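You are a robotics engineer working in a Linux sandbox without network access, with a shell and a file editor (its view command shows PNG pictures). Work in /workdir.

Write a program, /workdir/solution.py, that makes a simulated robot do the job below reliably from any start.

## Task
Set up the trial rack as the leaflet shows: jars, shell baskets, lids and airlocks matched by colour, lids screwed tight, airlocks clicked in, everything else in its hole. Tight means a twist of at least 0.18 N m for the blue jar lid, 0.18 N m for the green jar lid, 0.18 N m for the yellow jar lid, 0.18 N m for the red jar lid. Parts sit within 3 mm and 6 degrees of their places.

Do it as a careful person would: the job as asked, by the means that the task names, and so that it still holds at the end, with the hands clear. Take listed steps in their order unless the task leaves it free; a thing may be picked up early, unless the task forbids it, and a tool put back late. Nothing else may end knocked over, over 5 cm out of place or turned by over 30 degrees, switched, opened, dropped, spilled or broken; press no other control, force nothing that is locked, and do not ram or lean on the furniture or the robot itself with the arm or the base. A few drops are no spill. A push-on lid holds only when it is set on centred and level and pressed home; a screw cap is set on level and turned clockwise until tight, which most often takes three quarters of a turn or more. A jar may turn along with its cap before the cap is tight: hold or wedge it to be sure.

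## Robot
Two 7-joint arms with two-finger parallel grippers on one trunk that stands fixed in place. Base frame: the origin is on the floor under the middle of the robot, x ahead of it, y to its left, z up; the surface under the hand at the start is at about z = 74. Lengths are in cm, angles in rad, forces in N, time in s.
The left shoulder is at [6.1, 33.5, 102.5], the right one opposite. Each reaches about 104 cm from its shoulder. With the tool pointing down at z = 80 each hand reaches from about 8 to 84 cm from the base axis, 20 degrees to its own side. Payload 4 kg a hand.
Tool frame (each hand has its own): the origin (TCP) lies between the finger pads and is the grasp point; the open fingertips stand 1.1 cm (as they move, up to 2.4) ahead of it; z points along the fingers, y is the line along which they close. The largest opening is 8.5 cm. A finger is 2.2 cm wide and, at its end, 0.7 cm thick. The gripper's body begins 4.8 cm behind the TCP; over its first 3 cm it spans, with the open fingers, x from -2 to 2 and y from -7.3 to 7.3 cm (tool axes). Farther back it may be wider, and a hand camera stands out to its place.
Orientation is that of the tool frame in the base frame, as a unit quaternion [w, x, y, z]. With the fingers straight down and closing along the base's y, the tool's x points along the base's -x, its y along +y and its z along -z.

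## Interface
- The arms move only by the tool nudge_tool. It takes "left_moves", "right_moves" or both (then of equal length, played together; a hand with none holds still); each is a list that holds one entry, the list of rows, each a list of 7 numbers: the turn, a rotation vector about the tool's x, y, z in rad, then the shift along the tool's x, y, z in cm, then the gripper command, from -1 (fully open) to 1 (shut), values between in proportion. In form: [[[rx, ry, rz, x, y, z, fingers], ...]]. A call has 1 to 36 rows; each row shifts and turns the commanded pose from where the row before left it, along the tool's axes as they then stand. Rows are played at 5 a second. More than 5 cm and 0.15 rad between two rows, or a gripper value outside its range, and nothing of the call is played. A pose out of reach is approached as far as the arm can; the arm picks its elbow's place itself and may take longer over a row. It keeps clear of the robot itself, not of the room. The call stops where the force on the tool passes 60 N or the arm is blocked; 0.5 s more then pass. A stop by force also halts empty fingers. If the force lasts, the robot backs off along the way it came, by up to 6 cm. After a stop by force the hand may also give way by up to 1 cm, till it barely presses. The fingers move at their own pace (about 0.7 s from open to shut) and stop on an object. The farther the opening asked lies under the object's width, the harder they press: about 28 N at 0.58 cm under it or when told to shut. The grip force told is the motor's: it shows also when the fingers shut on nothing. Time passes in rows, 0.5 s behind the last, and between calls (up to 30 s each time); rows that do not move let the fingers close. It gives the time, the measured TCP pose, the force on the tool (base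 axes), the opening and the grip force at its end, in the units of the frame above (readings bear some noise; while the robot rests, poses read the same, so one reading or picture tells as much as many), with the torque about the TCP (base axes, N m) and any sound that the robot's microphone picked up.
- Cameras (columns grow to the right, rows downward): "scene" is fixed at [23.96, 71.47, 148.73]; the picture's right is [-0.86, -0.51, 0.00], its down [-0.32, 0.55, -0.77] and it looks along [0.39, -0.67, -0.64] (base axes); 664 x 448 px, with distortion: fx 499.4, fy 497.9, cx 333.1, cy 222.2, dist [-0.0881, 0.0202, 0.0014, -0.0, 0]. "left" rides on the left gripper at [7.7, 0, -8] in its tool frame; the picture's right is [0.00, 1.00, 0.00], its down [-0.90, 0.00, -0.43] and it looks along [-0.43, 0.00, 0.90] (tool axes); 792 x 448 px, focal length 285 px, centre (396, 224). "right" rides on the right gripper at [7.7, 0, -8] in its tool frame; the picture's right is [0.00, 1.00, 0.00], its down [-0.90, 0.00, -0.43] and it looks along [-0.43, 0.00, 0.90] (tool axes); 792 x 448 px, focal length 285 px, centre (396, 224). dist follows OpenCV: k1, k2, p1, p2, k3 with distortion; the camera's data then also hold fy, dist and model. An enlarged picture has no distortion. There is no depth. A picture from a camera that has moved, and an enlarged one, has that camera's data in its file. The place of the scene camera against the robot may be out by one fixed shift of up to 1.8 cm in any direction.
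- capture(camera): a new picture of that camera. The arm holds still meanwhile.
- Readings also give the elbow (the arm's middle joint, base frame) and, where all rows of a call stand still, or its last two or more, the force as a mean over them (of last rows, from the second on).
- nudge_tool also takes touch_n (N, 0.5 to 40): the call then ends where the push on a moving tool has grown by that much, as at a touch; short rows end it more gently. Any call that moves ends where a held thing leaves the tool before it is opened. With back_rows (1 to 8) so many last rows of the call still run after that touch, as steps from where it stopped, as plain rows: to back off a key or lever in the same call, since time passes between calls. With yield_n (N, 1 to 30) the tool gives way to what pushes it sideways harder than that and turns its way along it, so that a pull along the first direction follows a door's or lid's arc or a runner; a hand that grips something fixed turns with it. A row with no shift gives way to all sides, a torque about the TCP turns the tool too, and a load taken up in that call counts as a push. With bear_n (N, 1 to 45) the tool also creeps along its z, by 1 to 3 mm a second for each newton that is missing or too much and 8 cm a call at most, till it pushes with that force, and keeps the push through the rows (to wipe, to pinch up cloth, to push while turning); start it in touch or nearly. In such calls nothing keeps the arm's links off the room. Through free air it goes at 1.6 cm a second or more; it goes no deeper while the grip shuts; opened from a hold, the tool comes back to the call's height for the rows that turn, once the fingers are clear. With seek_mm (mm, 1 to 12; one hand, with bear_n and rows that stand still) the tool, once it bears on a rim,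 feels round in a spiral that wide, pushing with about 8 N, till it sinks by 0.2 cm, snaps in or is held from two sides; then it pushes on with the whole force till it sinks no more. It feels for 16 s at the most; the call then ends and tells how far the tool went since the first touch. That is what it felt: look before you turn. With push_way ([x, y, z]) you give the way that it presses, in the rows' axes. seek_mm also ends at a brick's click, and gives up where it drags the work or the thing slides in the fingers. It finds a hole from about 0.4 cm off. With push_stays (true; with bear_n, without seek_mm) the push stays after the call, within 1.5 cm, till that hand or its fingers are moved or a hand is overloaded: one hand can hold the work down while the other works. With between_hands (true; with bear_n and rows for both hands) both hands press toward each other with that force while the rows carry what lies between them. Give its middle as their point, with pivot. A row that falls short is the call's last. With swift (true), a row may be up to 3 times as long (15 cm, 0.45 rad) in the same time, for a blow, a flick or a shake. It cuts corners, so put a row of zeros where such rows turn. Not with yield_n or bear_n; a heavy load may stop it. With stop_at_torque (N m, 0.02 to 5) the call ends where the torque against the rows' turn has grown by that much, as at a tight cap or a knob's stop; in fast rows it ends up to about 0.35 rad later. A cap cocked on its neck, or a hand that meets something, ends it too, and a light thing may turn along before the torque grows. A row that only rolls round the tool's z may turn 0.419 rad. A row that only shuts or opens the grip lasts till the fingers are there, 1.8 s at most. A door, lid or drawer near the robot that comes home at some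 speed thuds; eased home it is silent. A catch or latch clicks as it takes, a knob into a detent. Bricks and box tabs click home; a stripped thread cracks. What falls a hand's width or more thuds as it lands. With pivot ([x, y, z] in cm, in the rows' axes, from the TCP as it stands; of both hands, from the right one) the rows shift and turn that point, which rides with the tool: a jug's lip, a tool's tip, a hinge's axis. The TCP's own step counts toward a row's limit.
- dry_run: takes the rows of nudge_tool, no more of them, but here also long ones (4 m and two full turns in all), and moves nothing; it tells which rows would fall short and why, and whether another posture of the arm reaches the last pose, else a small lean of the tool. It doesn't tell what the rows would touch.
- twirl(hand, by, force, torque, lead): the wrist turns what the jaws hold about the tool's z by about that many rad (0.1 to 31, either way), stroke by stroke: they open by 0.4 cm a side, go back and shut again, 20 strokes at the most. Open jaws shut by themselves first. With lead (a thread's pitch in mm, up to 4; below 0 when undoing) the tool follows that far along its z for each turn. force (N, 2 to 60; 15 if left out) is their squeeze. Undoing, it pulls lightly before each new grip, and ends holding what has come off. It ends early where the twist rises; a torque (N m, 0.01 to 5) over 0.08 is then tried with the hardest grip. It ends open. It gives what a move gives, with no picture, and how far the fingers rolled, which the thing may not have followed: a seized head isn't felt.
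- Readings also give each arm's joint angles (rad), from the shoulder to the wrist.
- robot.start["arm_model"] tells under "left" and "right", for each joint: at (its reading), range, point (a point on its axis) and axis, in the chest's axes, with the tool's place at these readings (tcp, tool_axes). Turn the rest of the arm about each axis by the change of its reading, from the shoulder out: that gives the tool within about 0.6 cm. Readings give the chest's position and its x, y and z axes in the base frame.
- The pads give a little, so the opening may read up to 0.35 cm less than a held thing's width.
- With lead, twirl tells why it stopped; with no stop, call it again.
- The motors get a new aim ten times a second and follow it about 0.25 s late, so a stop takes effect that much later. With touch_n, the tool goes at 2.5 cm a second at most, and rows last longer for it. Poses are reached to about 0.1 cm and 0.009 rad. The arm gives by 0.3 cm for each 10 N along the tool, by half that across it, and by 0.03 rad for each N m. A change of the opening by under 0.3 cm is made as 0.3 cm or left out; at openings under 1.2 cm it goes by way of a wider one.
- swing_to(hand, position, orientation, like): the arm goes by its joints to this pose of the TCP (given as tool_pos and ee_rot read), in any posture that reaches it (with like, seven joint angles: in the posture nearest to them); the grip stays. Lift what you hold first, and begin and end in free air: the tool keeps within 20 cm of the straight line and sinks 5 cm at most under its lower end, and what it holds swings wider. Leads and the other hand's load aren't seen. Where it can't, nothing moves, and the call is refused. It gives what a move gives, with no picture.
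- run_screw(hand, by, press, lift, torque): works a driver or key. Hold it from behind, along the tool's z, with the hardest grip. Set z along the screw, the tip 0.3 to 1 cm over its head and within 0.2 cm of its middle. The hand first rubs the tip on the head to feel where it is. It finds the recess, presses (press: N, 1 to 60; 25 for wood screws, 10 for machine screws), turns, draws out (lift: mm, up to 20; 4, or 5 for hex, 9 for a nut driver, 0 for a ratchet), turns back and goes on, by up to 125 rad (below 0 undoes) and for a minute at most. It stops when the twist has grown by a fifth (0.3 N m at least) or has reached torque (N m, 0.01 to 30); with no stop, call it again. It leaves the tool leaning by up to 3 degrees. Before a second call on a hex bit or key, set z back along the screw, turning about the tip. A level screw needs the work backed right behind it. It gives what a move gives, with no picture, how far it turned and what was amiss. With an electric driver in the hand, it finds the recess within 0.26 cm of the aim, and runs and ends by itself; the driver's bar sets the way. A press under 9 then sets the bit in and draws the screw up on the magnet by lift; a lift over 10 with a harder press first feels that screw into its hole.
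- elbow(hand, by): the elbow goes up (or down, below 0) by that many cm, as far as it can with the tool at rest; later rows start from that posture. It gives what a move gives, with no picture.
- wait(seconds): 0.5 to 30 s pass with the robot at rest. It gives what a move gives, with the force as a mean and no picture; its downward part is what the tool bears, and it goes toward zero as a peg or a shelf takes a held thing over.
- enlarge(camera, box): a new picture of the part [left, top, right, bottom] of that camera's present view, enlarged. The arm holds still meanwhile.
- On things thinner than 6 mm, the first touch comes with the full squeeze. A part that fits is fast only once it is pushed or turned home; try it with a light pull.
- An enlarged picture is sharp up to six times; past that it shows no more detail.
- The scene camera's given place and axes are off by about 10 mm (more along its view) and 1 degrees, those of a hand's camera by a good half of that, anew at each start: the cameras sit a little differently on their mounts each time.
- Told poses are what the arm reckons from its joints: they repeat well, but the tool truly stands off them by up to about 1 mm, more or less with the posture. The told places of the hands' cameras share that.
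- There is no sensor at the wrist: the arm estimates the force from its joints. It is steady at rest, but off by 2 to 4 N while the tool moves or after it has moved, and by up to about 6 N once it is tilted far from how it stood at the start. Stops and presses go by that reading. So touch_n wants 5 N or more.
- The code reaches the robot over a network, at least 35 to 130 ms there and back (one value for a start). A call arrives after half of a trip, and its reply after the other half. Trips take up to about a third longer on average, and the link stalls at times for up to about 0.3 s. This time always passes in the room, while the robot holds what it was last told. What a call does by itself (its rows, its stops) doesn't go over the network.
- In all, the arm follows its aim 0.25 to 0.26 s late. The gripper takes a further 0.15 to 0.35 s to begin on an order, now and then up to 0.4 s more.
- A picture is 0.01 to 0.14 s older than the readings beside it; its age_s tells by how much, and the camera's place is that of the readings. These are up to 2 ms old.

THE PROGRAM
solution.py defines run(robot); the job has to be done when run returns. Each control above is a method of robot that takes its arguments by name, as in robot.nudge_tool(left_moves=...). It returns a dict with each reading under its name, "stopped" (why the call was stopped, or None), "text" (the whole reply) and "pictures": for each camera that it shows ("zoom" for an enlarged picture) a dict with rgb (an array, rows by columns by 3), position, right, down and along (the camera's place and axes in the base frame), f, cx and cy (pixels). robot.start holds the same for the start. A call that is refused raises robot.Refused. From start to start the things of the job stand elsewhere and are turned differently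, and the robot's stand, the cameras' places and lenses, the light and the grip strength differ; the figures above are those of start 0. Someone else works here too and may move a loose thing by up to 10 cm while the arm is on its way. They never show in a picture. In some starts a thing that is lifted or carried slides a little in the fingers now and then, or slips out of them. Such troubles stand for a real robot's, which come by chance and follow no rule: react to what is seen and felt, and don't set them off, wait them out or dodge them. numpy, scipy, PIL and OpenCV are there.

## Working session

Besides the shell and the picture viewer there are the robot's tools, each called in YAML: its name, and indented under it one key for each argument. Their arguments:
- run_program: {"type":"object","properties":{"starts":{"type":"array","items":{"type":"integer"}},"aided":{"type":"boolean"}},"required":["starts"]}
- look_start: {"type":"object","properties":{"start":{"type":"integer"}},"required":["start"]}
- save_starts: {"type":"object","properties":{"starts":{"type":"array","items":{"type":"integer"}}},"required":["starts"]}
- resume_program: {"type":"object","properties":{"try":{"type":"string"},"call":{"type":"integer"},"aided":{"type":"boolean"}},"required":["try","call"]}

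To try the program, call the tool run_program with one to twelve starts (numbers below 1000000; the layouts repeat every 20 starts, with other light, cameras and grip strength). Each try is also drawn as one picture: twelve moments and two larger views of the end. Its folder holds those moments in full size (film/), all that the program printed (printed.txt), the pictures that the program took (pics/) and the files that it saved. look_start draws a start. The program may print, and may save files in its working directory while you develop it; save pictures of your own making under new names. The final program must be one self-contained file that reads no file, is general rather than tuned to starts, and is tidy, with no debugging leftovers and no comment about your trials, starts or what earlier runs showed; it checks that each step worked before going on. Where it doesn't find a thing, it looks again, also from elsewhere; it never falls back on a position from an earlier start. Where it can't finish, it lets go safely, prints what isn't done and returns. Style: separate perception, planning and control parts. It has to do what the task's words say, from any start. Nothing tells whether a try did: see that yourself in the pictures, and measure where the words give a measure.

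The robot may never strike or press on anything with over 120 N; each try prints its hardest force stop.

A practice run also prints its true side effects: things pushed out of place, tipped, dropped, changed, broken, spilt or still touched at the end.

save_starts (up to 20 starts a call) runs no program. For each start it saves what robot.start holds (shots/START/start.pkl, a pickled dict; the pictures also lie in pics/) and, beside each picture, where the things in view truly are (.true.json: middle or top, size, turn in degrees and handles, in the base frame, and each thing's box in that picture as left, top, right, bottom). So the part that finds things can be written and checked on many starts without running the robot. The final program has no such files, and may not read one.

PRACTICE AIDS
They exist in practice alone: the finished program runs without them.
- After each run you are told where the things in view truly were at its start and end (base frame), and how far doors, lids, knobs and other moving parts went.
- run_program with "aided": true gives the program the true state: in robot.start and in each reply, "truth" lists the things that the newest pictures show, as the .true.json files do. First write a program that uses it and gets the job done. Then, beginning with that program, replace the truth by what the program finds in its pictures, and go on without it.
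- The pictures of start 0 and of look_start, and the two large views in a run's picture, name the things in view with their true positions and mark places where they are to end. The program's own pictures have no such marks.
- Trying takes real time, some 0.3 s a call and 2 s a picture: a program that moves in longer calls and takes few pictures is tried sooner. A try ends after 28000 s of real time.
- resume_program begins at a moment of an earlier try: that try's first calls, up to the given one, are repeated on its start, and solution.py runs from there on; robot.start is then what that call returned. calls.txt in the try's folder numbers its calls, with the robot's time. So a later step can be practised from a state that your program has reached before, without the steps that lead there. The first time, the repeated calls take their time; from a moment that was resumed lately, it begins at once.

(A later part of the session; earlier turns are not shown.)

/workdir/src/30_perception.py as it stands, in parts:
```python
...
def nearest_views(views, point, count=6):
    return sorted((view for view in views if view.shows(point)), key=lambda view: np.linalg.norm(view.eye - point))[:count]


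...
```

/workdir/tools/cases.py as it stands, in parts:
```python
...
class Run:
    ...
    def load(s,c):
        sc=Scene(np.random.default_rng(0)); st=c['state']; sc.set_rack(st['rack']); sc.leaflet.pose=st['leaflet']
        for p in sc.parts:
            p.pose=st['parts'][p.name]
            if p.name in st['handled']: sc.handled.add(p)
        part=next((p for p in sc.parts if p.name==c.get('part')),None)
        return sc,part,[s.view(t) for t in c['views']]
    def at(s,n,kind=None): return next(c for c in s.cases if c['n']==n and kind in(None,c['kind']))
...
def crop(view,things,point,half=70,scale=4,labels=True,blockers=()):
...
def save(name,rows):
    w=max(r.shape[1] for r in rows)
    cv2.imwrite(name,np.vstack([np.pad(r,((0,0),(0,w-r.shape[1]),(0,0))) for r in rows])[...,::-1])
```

View /workdir/pics/a.png

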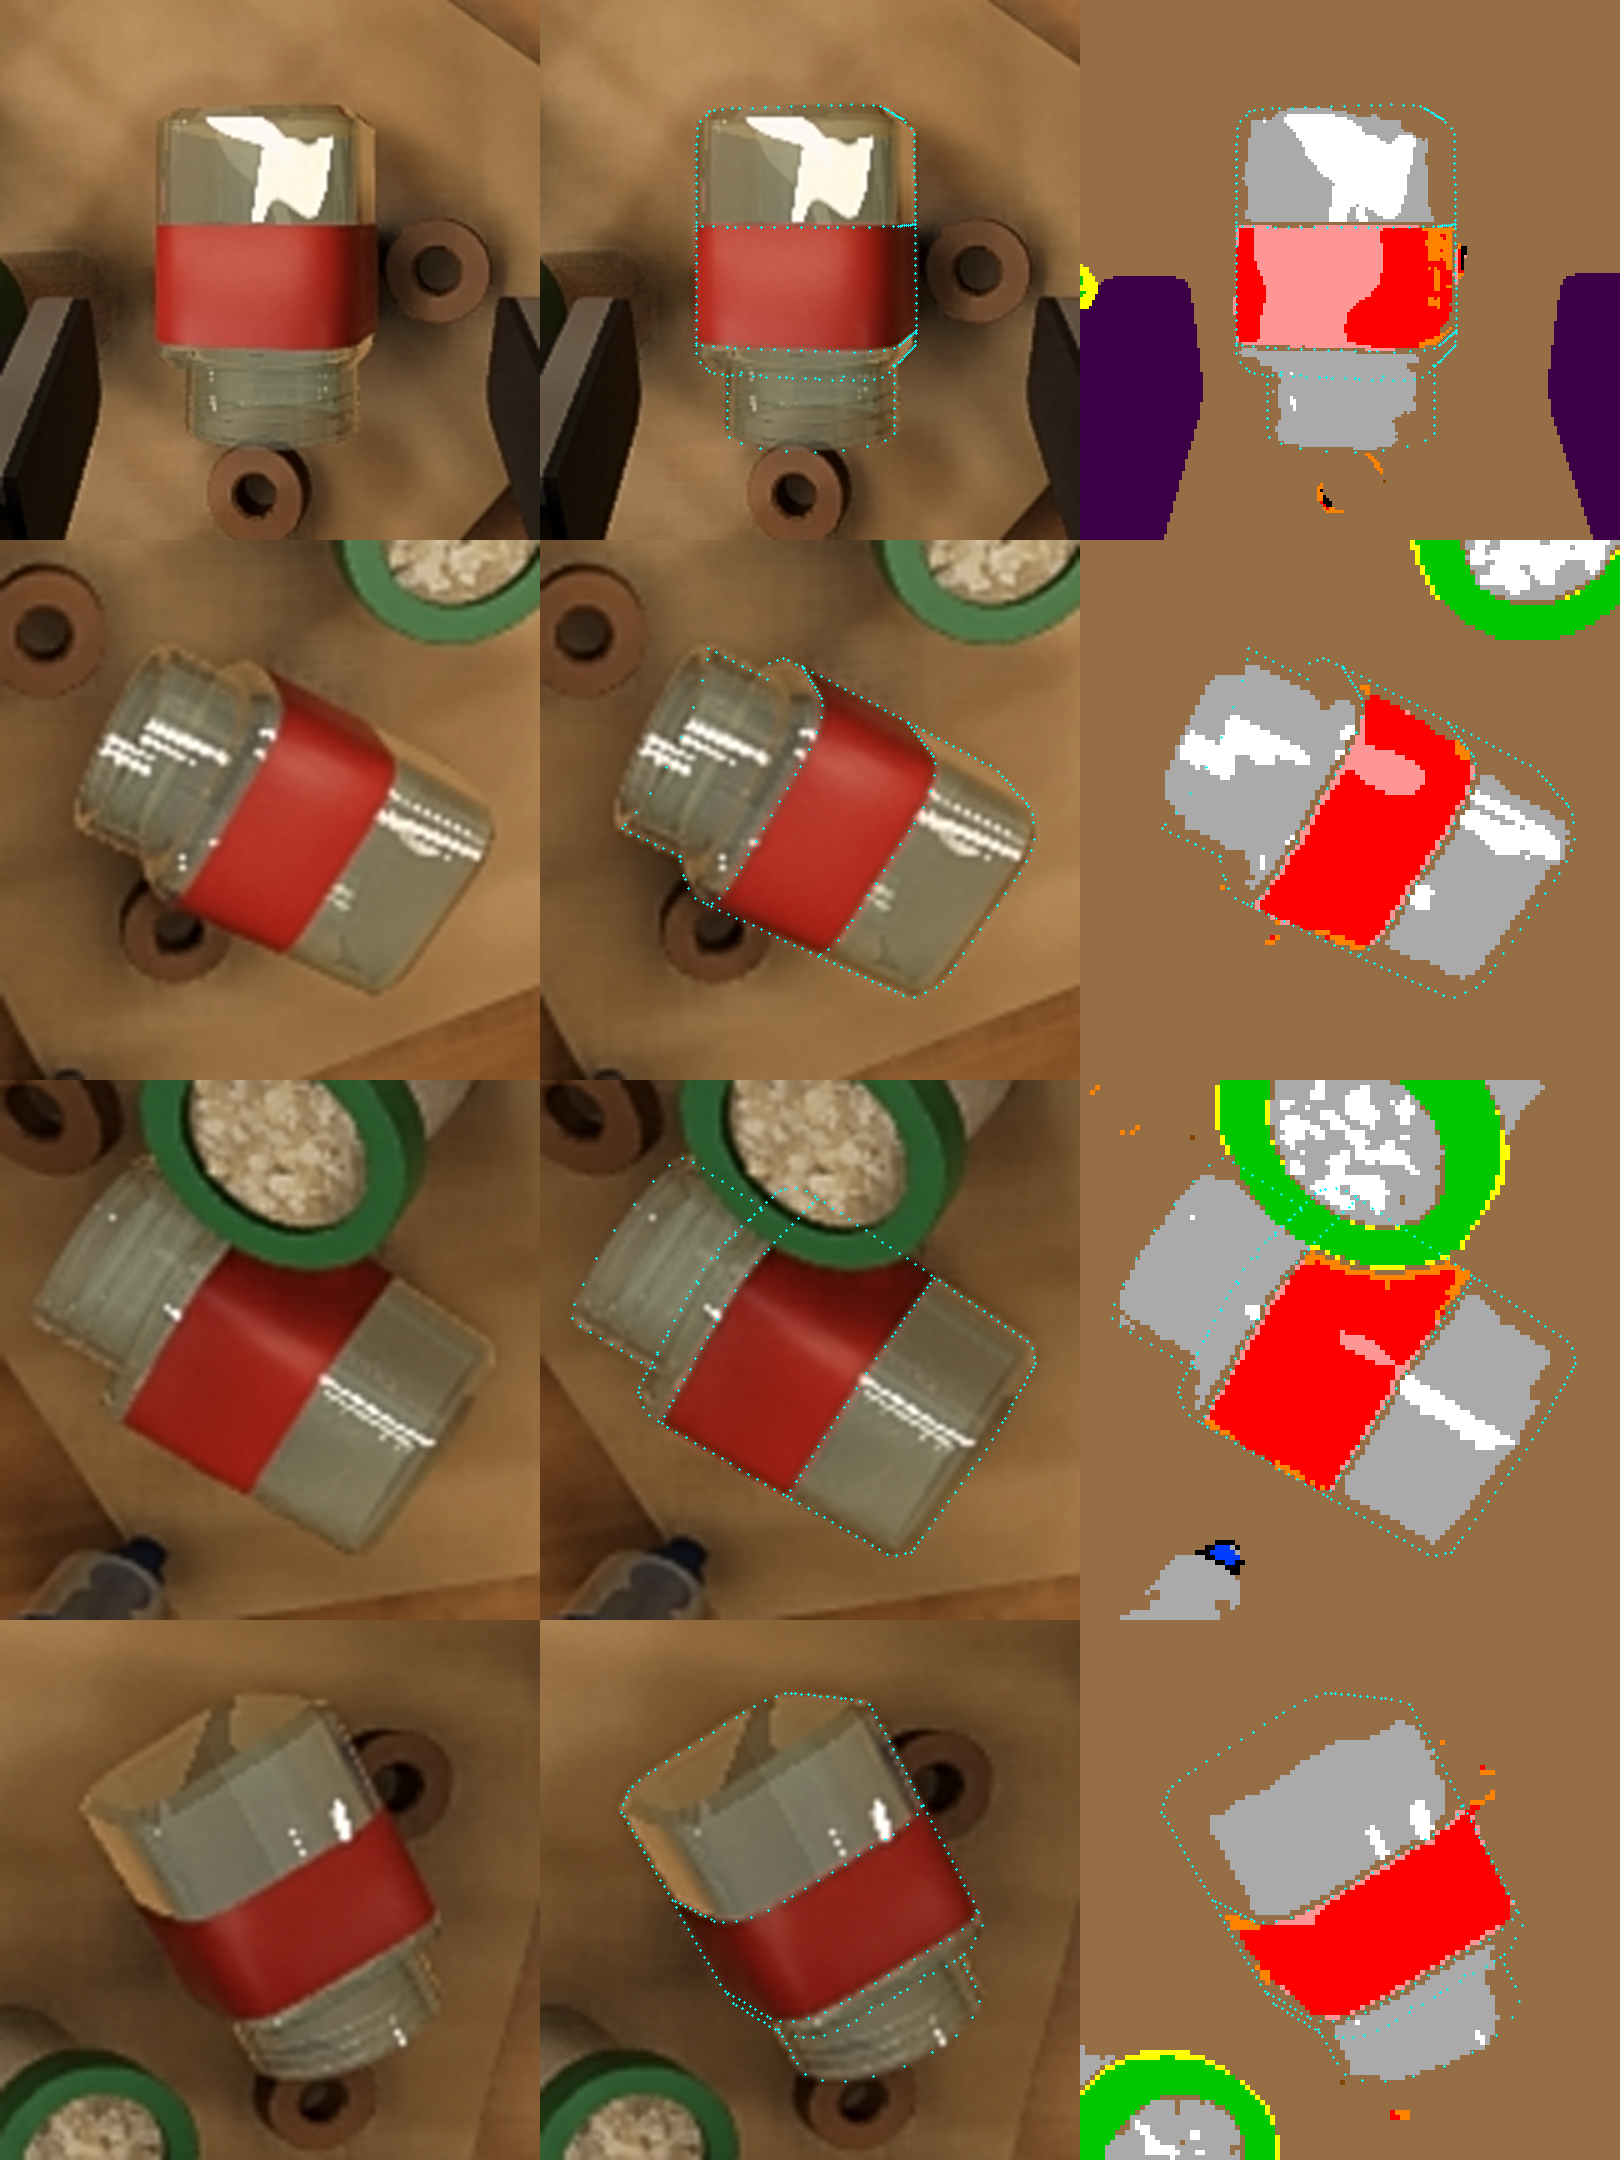

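```bash
cd /workdir; grep -n -E "MISHAP|blue airlock" runs/016_start74/dev.txt | cut -c1-230 | tail -42; cat > /tmp/a.py <<'E'
from cases import *
r=Run('016_start74')
rows=[]
cs=[c for c in r.cases if c['kind']=='refit' and c['part']=='blue airlock']
for c in cs[:1]+cs[3:4]+[r.at(40,'refit')]:
    sc,part,views=r.load(c)
    rows.append(crop(views[0],[part],part.middle,70,3))
save('/workdir/pics/a.png',rows)
E
cd tools; ./py /tmp/a.py
```

```text
9:[73 176s] MISHAP the blue jar is not where it was
14:[106 244s] MISHAP the green basket is not where it was
214:[406 889s] MISHAP the green lid did not go in
272:[502 1044s] MISHAP the green lid did not go in
304:[570 1167s] MISHAP the right hand did not get through (it fell short)
328:[632 1283s] MISHAP the right hand did not get through (it fell short)
386:[726 1430s] MISHAP the green lid did not go in
444:[822 1582s] MISHAP the green lid did not go in
500:[916 1731s] MISHAP the right hand did not get through (it fell short)
512:[961 1821s] MISHAP the right hand did not get through (it fell short)
552:[1036 1940s] MISHAP the right hand did not get through (it fell short)
626:[1156 2115s] MISHAP the yellow lid did not go in
784:[1396 2613s] MISHAP the red airlock did not go in
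796:[1470 2770s] MOVE 1.0s ('blue airlock [ 67.62 -52.68  75.4 ] tilt89.8 yaw-88', 'right', 'cost 3.9 tilt 75', 5.2, 4.6, 'seat')
797:[1472 2777s]   refit 1 sup 0.63 n69 share 0.17 [-0.07  0.08  0.05  0.8  -0.02 -1.48] blue airlock None truth[ 67.6 -52.4  75.4] tilt88 yaw-173.0 over inf
798:[1472 2777s] MISHAP the blue airlock is not where it was
799:[1505 2840s] update 3s 12 missing [] found ['blue airlock [ 67.6  -52.63  75.46] tilt89.7 yaw-88 truth[ 67.6 -52.4  75.4] tilt88 yaw-173.0']
800:[1505 2840s] MOVE 1.7s ('blue airlock [ 67.6  -52.63  75.46] tilt89.7 yaw-88 truth[ 67.6 -52.4  75.4] tilt88 yaw-173.0', 'right', 'cost 3.7 tilt 75', 5.2, 4.6, 'seat')
801:[1507 2852s]   refit 1 sup 0.66 n70 share 0.19 [-0.04  0.09  0.01 -0.37  0.01 -1.2 ] blue airlock None truth[ 67.6 -52.4  75.4] tilt88 yaw-173.0 over inf
802:[1507 2852s] MISHAP the blue airlock is not where it was
803:[1536 2909s] update 2s 12 missing [] found ['blue airlock [ 67.6  -52.59  75.48] tilt89.9 yaw-88 truth[ 67.6 -52.4  75.4] tilt88 yaw-173.0']
804:[1536 2909s] MOVE 0.8s ('blue airlock [ 67.6  -52.59  75.48] tilt89.9 yaw-88 truth[ 67.6 -52.4  75.4] tilt88 yaw-173.0', 'right', 'cost 3.7 tilt 75', 5.2, 4.6, 'seat')
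805:[1538 2918s]   refit 1 sup 0.64 n70 share 0.17 [-0.03  0.    0.02 -0.78  0.02 -1.11] blue airlock None truth[ 67.6 -52.4  75.4] tilt88 yaw-173.0 over inf
806:[1538 2918s] MISHAP the blue airlock is not where it was
807:[1571 2982s] update 3s 12 missing [] found ['blue airlock [ 67.58 -52.6   75.49] tilt89.8 yaw-88 truth[ 67.6 -52.4  75.4] tilt88 yaw-173.0']
808:[1571 2982s] MOVE 0.9s ('blue airlock [ 67.58 -52.6   75.49] tilt89.8 yaw-88 truth[ 67.6 -52.4  75.4] tilt88 yaw-173.0', 'right', 'cost 3.7 tilt 75', 5.2, 4.6, 'seat')
809:[1573 2992s]   refit 1 sup 0.65 n70 share 0.19 [ 0.    0.03  0.03 -1.18  0.02 -0.88] blue airlock None truth[ 67.6 -52.4  75.4] tilt88 yaw-173.0 over inf
810:[1573 2992s] MISHAP the blue airlock is not where it was
811:[1602 3049s] update 2s 12 missing [] found ['blue airlock [ 67.6  -52.63  75.45] tilt89.7 yaw-88 truth[ 67.6 -52.4  75.4] tilt88 yaw-173.0']
812:[1602 3049s] MOVE 1.2s ('blue airlock [ 67.6  -52.63  75.45] tilt89.7 yaw-88 truth[ 67.6 -52.4  75.4] tilt88 yaw-173.0', 'right', 'cost 3.8 tilt 75', 5.2, 4.6, 'seat')
813:[1604 3059s]   refit 1 sup 0.60 n69 share 0.19 [-0.06  0.04  0.05  0.29 -0.01 -1.33] blue airlock None truth[ 67.6 -52.4  75.4] tilt88 yaw-173.0 over inf
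814:[1604 3059s] MISHAP the blue airlock is not where it was
815:[1637 3123s] update 3s 12 missing [] found ['blue airlock [ 67.6  -52.63  75.44] tilt89.7 yaw-88 truth[ 67.6 -52.4  75.4] tilt88 yaw-173.0']
816:[1637 3123s] MOVE 1.4s ('blue airlock [ 67.6  -52.63  75.44] tilt89.7 yaw-88 truth[ 67.6 -52.4  75.4] tilt88 yaw-173.0', 'right', 'cost 3.8 tilt 75', 5.2, 4.6, 'seat')
817:[1639 3133s]   refit 1 sup 0.64 n69 share 0.19 [-0.02  0.01  0.04  0.02 -0.   -1.33] blue airlock None truth[ 67.6 -52.4  75.4] tilt88 yaw-173.0 over inf
818:[1639 3133s] MISHAP the blue airlock is not where it was
819:[1668 3190s] update 3s 12 missing [] found ['blue airlock [ 67.59 -52.59  75.47] tilt89.9 yaw-88 truth[ 67.6 -52.4  75.4] tilt88 yaw-173.0']
820:[1668 3190s] MOVE 1.6s ('blue airlock [ 67.59 -52.59  75.47] tilt89.9 yaw-88 truth[ 67.6 -52.4  75.4] tilt88 yaw-173.0', 'right', 'cost 3.7 tilt 75', 5.2, 4.6, 'seat')
821:[1670 3202s]   refit 1 sup 0.73 n70 share 0.17 [-0.01  0.03  0.05 -1.08  0.02 -0.83] blue airlock None truth[ 67.6 -52.4  75.4] tilt88 yaw-173.0 over inf
822:[1670 3202s] MISHAP the blue airlock is not where it was
823:[1703 3265s] update 2s 12 missing [] found ['blue airlock [ 67.6  -52.6   75.47] tilt89.9 yaw-88 truth[ 67.6 -52.4  75.4] tilt88 yaw-173.0']
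872:[1755 3334s] MISHAP the funnel did not go in
```

View /workdir/pics/a.png

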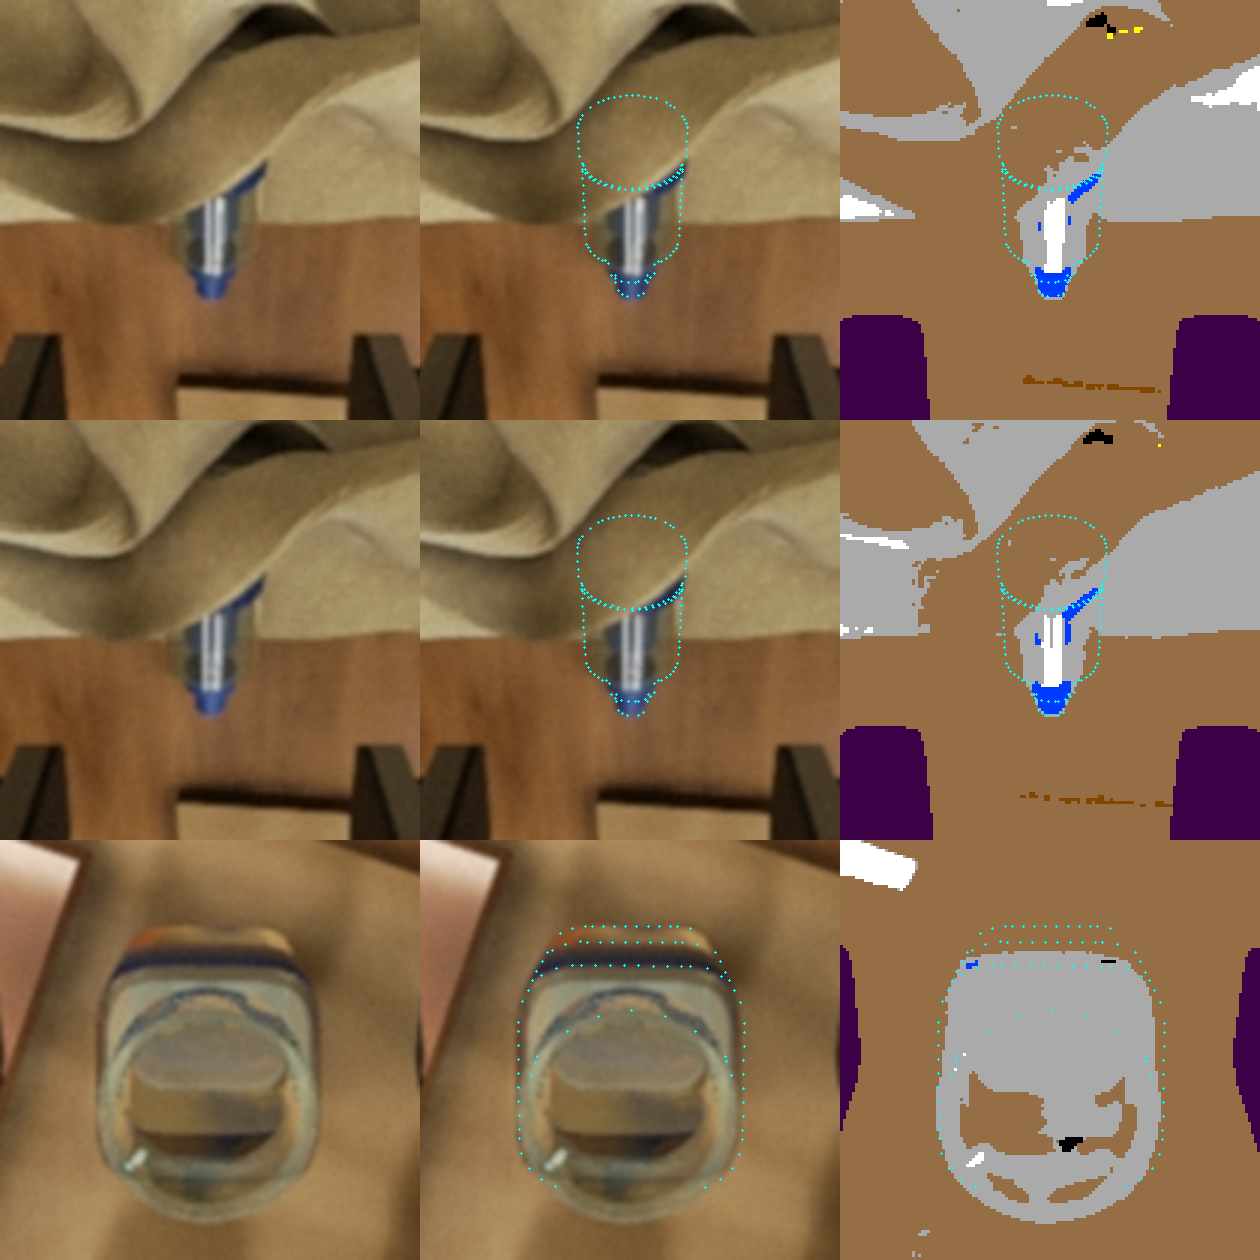

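```bash
cd /workdir; cat > /tmp/a.py <<'E'
from cases import *
r=Run('016_start74')
c=[c for c in r.cases if c['kind']=='update' and c['n']==1505][0]
sc,_,vs=r.load(c)
part=r.load([c for c in r.cases if c['kind']=='refit' and c['part']=='blue airlock'][1])[1]
rows=[]
ims=[crop(v,[part],part.middle,75,4,labels=False)[:,:600] for v in nearest_views(vs,part.middle)[:6]]
rows=[np.hstack(ims[:3])]+([np.hstack(ims[3:])] if len(ims)>3 else [])
save('/workdir/pics/a.png',rows)
for t in json.load(open('/workdir/shots/74/pics/000_scene.true.json')):
    print(t if isinstance(t,str) else (t['name'],t.get('centre'),t.get('size')))
E
cd tools; ./py /tmp/a.py
```

```text
time_s
things
```

View /workdir/pics/a.png

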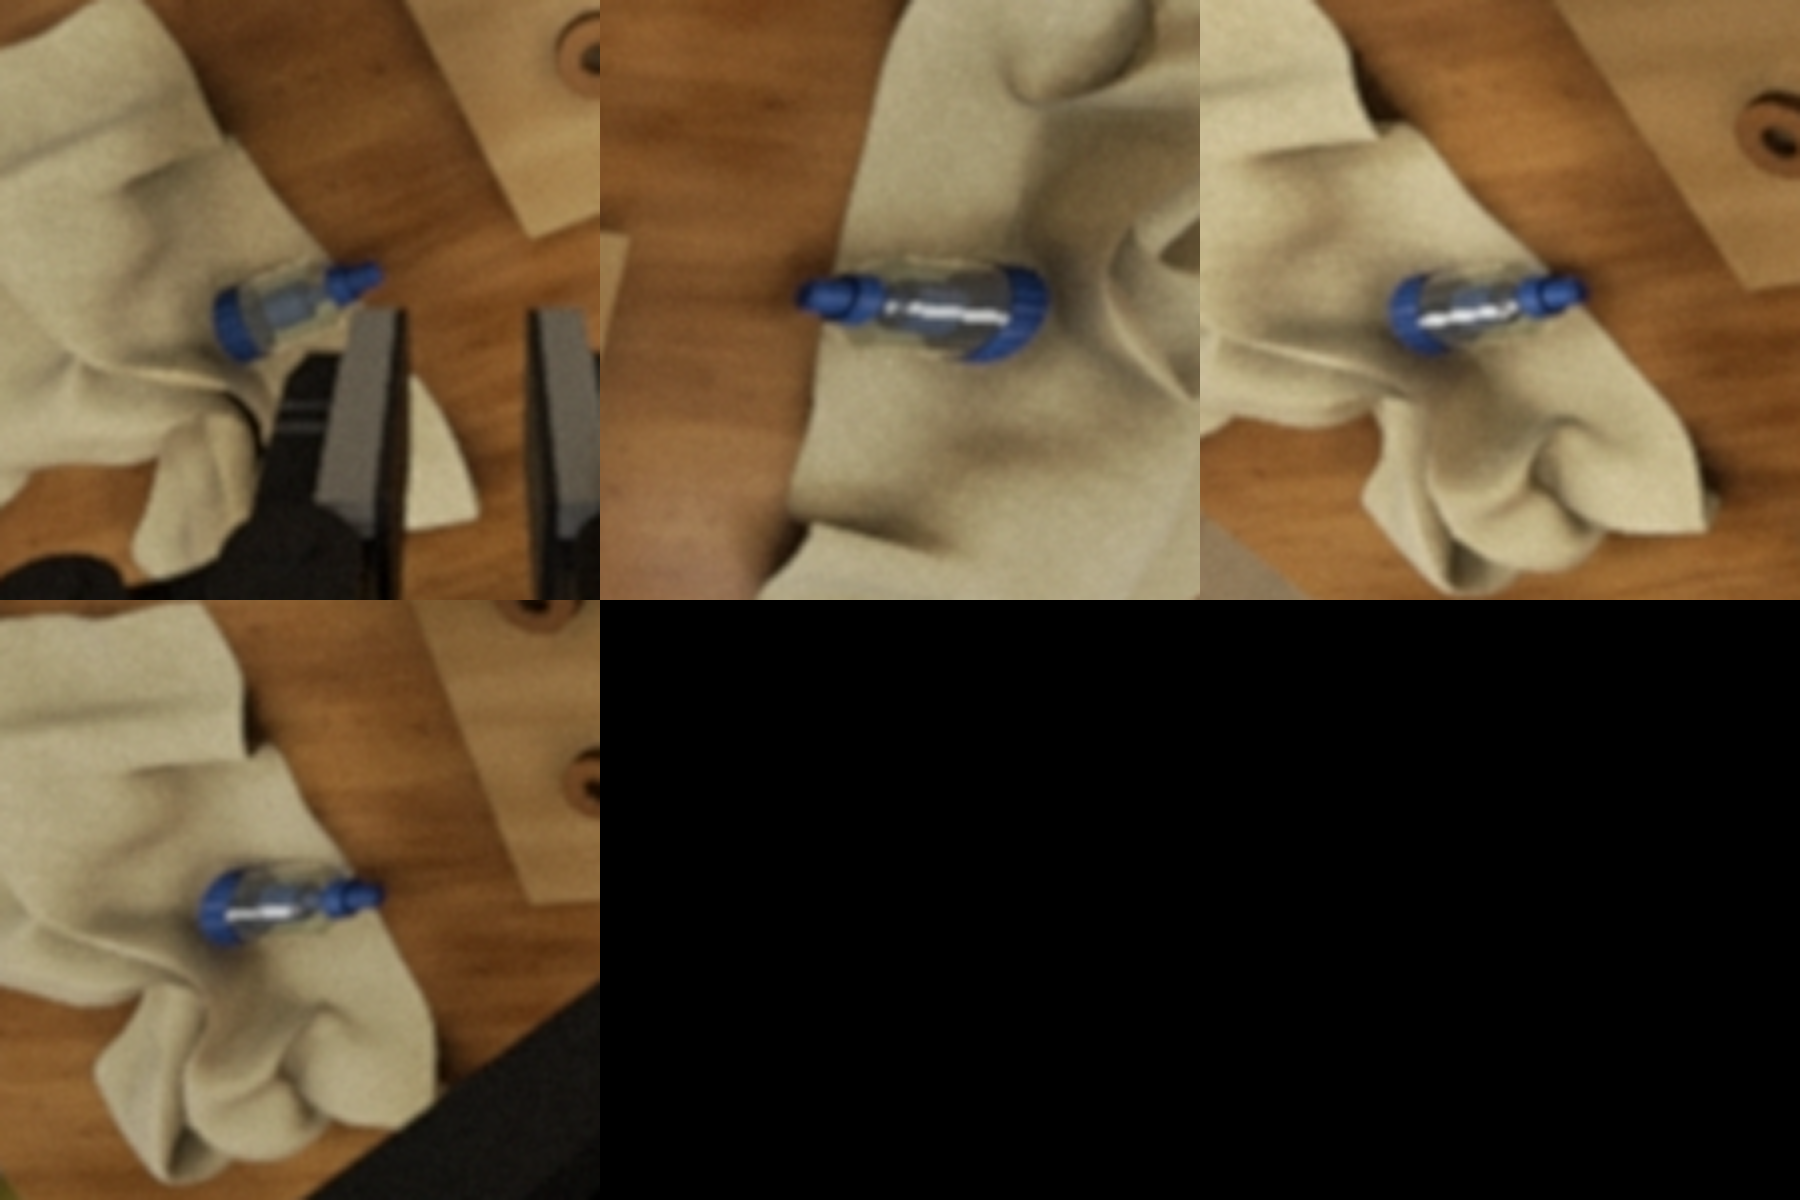

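```bash
cd /workdir; grep -v anchor runs/016_start74/dev.txt | grep -B4 -A2 "fell short" | cut -c1-330 | head -44; grep -c "fell short" runs/016*/dev.txt; grep -h -o "MISHAP.*" runs/016_start6[5678]/dev.txt runs/016_start7[01579]/dev.txt | sort | uniq -c
```

```text
[563 1162s]   call nudge_tool right {'touch_n': 6.0} [61.85, 4.14, 88.08] F [-0.5, -0.7, 0.6] T [0.03, -0.27, -0.08] o 5.36 ['touch']
[563 1162s]   touch gap 2.69
[566 1162s]   held 2 sup 0.87 in tool [ 0.    0.    0.01 -0.09  0.2   0.11] green lid [61.51  3.75 88.22] tilt0.0 yaw-134 truth[61.5  3.9 88.2] tilt0 yaw-170.0
[569 1164s]   held 2 sup 0.86 in tool [ 0.02  0.   -0.02 -0.5  -0.03  0.15] green lid [61.81  4.1  88.95] tilt0.4 yaw-134 truth[61.8  4.2 89. ] tilt0 yaw-170.0
[570 1167s] MISHAP the right hand did not get through (it fell short)
[574 1181s]   held 1 sup 0.88 in tool [-0.05 -0.    0.06  0.37  0.   -0.  ] green lid [ 60.73 -26.63  77.96] tilt0.6 yaw-135 truth[ 60.7 -26.4  77.9] tilt1 yaw-171.0
[576 1182s]   held 1 sup 0.87 in tool [-0.01 -0.    0.01  0.11  0.05 -0.  ] green lid [ 60.91 -26.18  78.76] tilt0.5 yaw-135 truth[ 60.9 -25.9  78.7] tilt1 yaw-171.0
--
[625 1278s]   call nudge_tool right {'touch_n': 6.0} [61.78, 4.0, 88.25] F [1.2, 0.2, -0.1] T [0.11, -0.12, -0.03] o 5.36 ['touch']
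[625 1278s]   touch gap 2.70
[628 1279s]   held 2 sup 0.83 in tool [ 0.01  0.01 -0.02  0.13  0.01 -0.  ] green lid [61.55  3.75 88.24] tilt0.3 yaw-134 truth[61.6  3.9 88.3] tilt1 yaw-171.0
[631 1281s]   held 2 sup 0.87 in tool [-0.01 -0.    0.02  0.08 -0.09 -0.26] green lid [61.87  4.1  88.98] tilt0.4 yaw-134 truth[61.9  4.2 89. ] tilt1 yaw-171.0
[632 1283s] MISHAP the right hand did not get through (it fell short)
[636 1296s]   held 1 sup 0.85 in tool [-0.05 -0.01  0.06 -0.    0.01  0.94] green lid [ 60.76 -26.63  77.9 ] tilt0.3 yaw-136 truth[ 60.7 -26.4  77.9] tilt0 yaw-172.0
[638 1298s]   held 1 sup 0.83 in tool [ 0.01  0.   -0.01  0.11 -0.   -0.  ] green lid [ 60.84 -26.09  78.78] tilt0.3 yaw-136 truth[ 60.9 -25.8  78.8] tilt0 yaw-172.0
--
[909 1726s]   call nudge_tool right {'touch_n': 6.0} [61.76, 4.07, 88.05] F [1.7, 0.2, 2.4] T [0.04, 0.13, 0.04] o 5.31 ['touch']
[909 1726s]   touch gap 2.67
[912 1726s]   held 2 sup 0.81 in tool [-0.01  0.02  0.02  0.1  -0.   -0.  ] green lid [61.54  3.75 88.29] tilt0.4 yaw-133 truth[61.5  3.9 88.3] tilt0 yaw-178.0
[915 1728s]   held 2 sup 0.86 in tool [ 0.01 -0.01 -0.05 -0.1  -0.16  0.03] green lid [61.83  4.16 88.97] tilt0.6 yaw-133 truth[61.8  4.3 89. ] tilt1 yaw-178.0
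[916 1731s] MISHAP the right hand did not get through (it fell short)
[920 1746s]   held 1 sup 0.83 in tool [-0.06 -0.02  0.09  0.04  0.3   0.75] green lid [ 60.82 -26.76  77.97] tilt0.5 yaw-135 truth[ 60.8 -26.5  78. ] tilt0 yaw-179.0
[922 1747s]   held 1 sup 0.85 in tool [ 0.01 -0.   -0.02  0.04 -0.07 -0.  ] green lid [ 60.91 -26.07  78.87] tilt0.3 yaw-135 truth[ 60.9 -25.8  78.9] tilt1 yaw-179.0
--
[927 1754s]   refit 1 sup 0.96 n131 share 0.83 [-0.08 -0.15 -0.    0.06 -0.43  0.02] green lid [ 60.88 -26.25  76.82] tilt0.4 yaw-135 truth[ 60.9 -26.   76.8] tilt0 yaw-179.0 over inf
[958 1812s] update 2s 12 missing [] found []
[958 1812s] MOVE 0.3s ('yellow lid [ 45.94 -31.14  76.8 ] tilt0.0 yaw6', 'right', 'cost 0.0 tilt 0', 2.0, 7.0, 'seat')
[960 1820s]   refit 1 sup 0.94 n131 share 0.99 [ 0.06  0.15 -0.01 -0.06  0.03 -0.01] yellow lid [ 46.01 -30.99  76.8 ] tilt0.0 yaw6 truth[ 46.  -31.   76.8] tilt0 yaw-90.0 over inf
[961 1821s] MISHAP the right hand did not get through (it fell short)
[994 1884s] update 2s 12 missing [] found []
[994 1884s] MOVE 0.2s ('yellow lid [ 46.01 -30.99  76.8 ] tilt0.0 yaw6', 'right', 'cost 0.0 tilt 0', 2.0, 7.0, 'seat')
--
[1029 1935s]   call nudge_tool right {'touch_n': 6.0} [61.74, -4.58, 88.03] F [0.9, -2.5, 1.0] T [0.41, -0.11, 0.06] o 5.36 ['touch']
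[1029 1935s]   touch gap 2.70
[1032 1936s]   held 2 sup 0.83 in tool [-0.   -0.   -0.   -0.05 -0.19 -0.35] yellow lid [61.58 -4.91 88.26] tilt0.4 yaw2
[1035 1938s]   held 2 sup 0.82 in tool [ 0.02  0.01 -0.04  0.02  0.05 -0.  ] yellow lid [61.85 -4.45 88.98] tilt0.4 yaw2
[1036 1940s] MISHAP the right hand did not get through (it fell short)
[1040 1950s]   held 1 sup 0.86 in tool [-0.04 -0.02  0.08  0.01 -0.05  0.37] yellow lid [ 48.63 -28.55  78.06] tilt0.5 yaw-0 truth[ 48.7 -28.4  78.1] tilt1 yaw-98.0
[1042 1951s]   held 1 sup 0.87 in tool [ 0.    0.01  0.   -0.34  0.06 -1.52] yellow lid [ 48.9  -28.04  78.89] tilt0.3 yaw1 truth[ 49.  -27.9  78.9] tilt0 yaw-98.0
runs/016_start65/dev.txt:0
runs/016_start66/dev.txt:0
runs/016_start67/dev.txt:0
runs/016_start68/dev.txt:0
runs/016_start69/dev.txt:0
runs/016_start70/dev.txt:0
runs/016_start71/dev.txt:0
runs/016_start74/dev.txt:5
runs/016_start75/dev.txt:0
runs/016_start77/dev.txt:0
runs/016_start78/dev.txt:0
runs/016_start79/dev.txt:0
      1 MISHAP the blue jar is not where it was
      1 MISHAP the fingers did not get hold of the blue basket
      1 MISHAP the fingers did not get hold of the blue jar
      1 MISHAP the fingers did not get hold of the red lid
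      1 MISHAP the fingers did not get hold of the yellow basket
      1 MISHAP the green jar is not where it was
```

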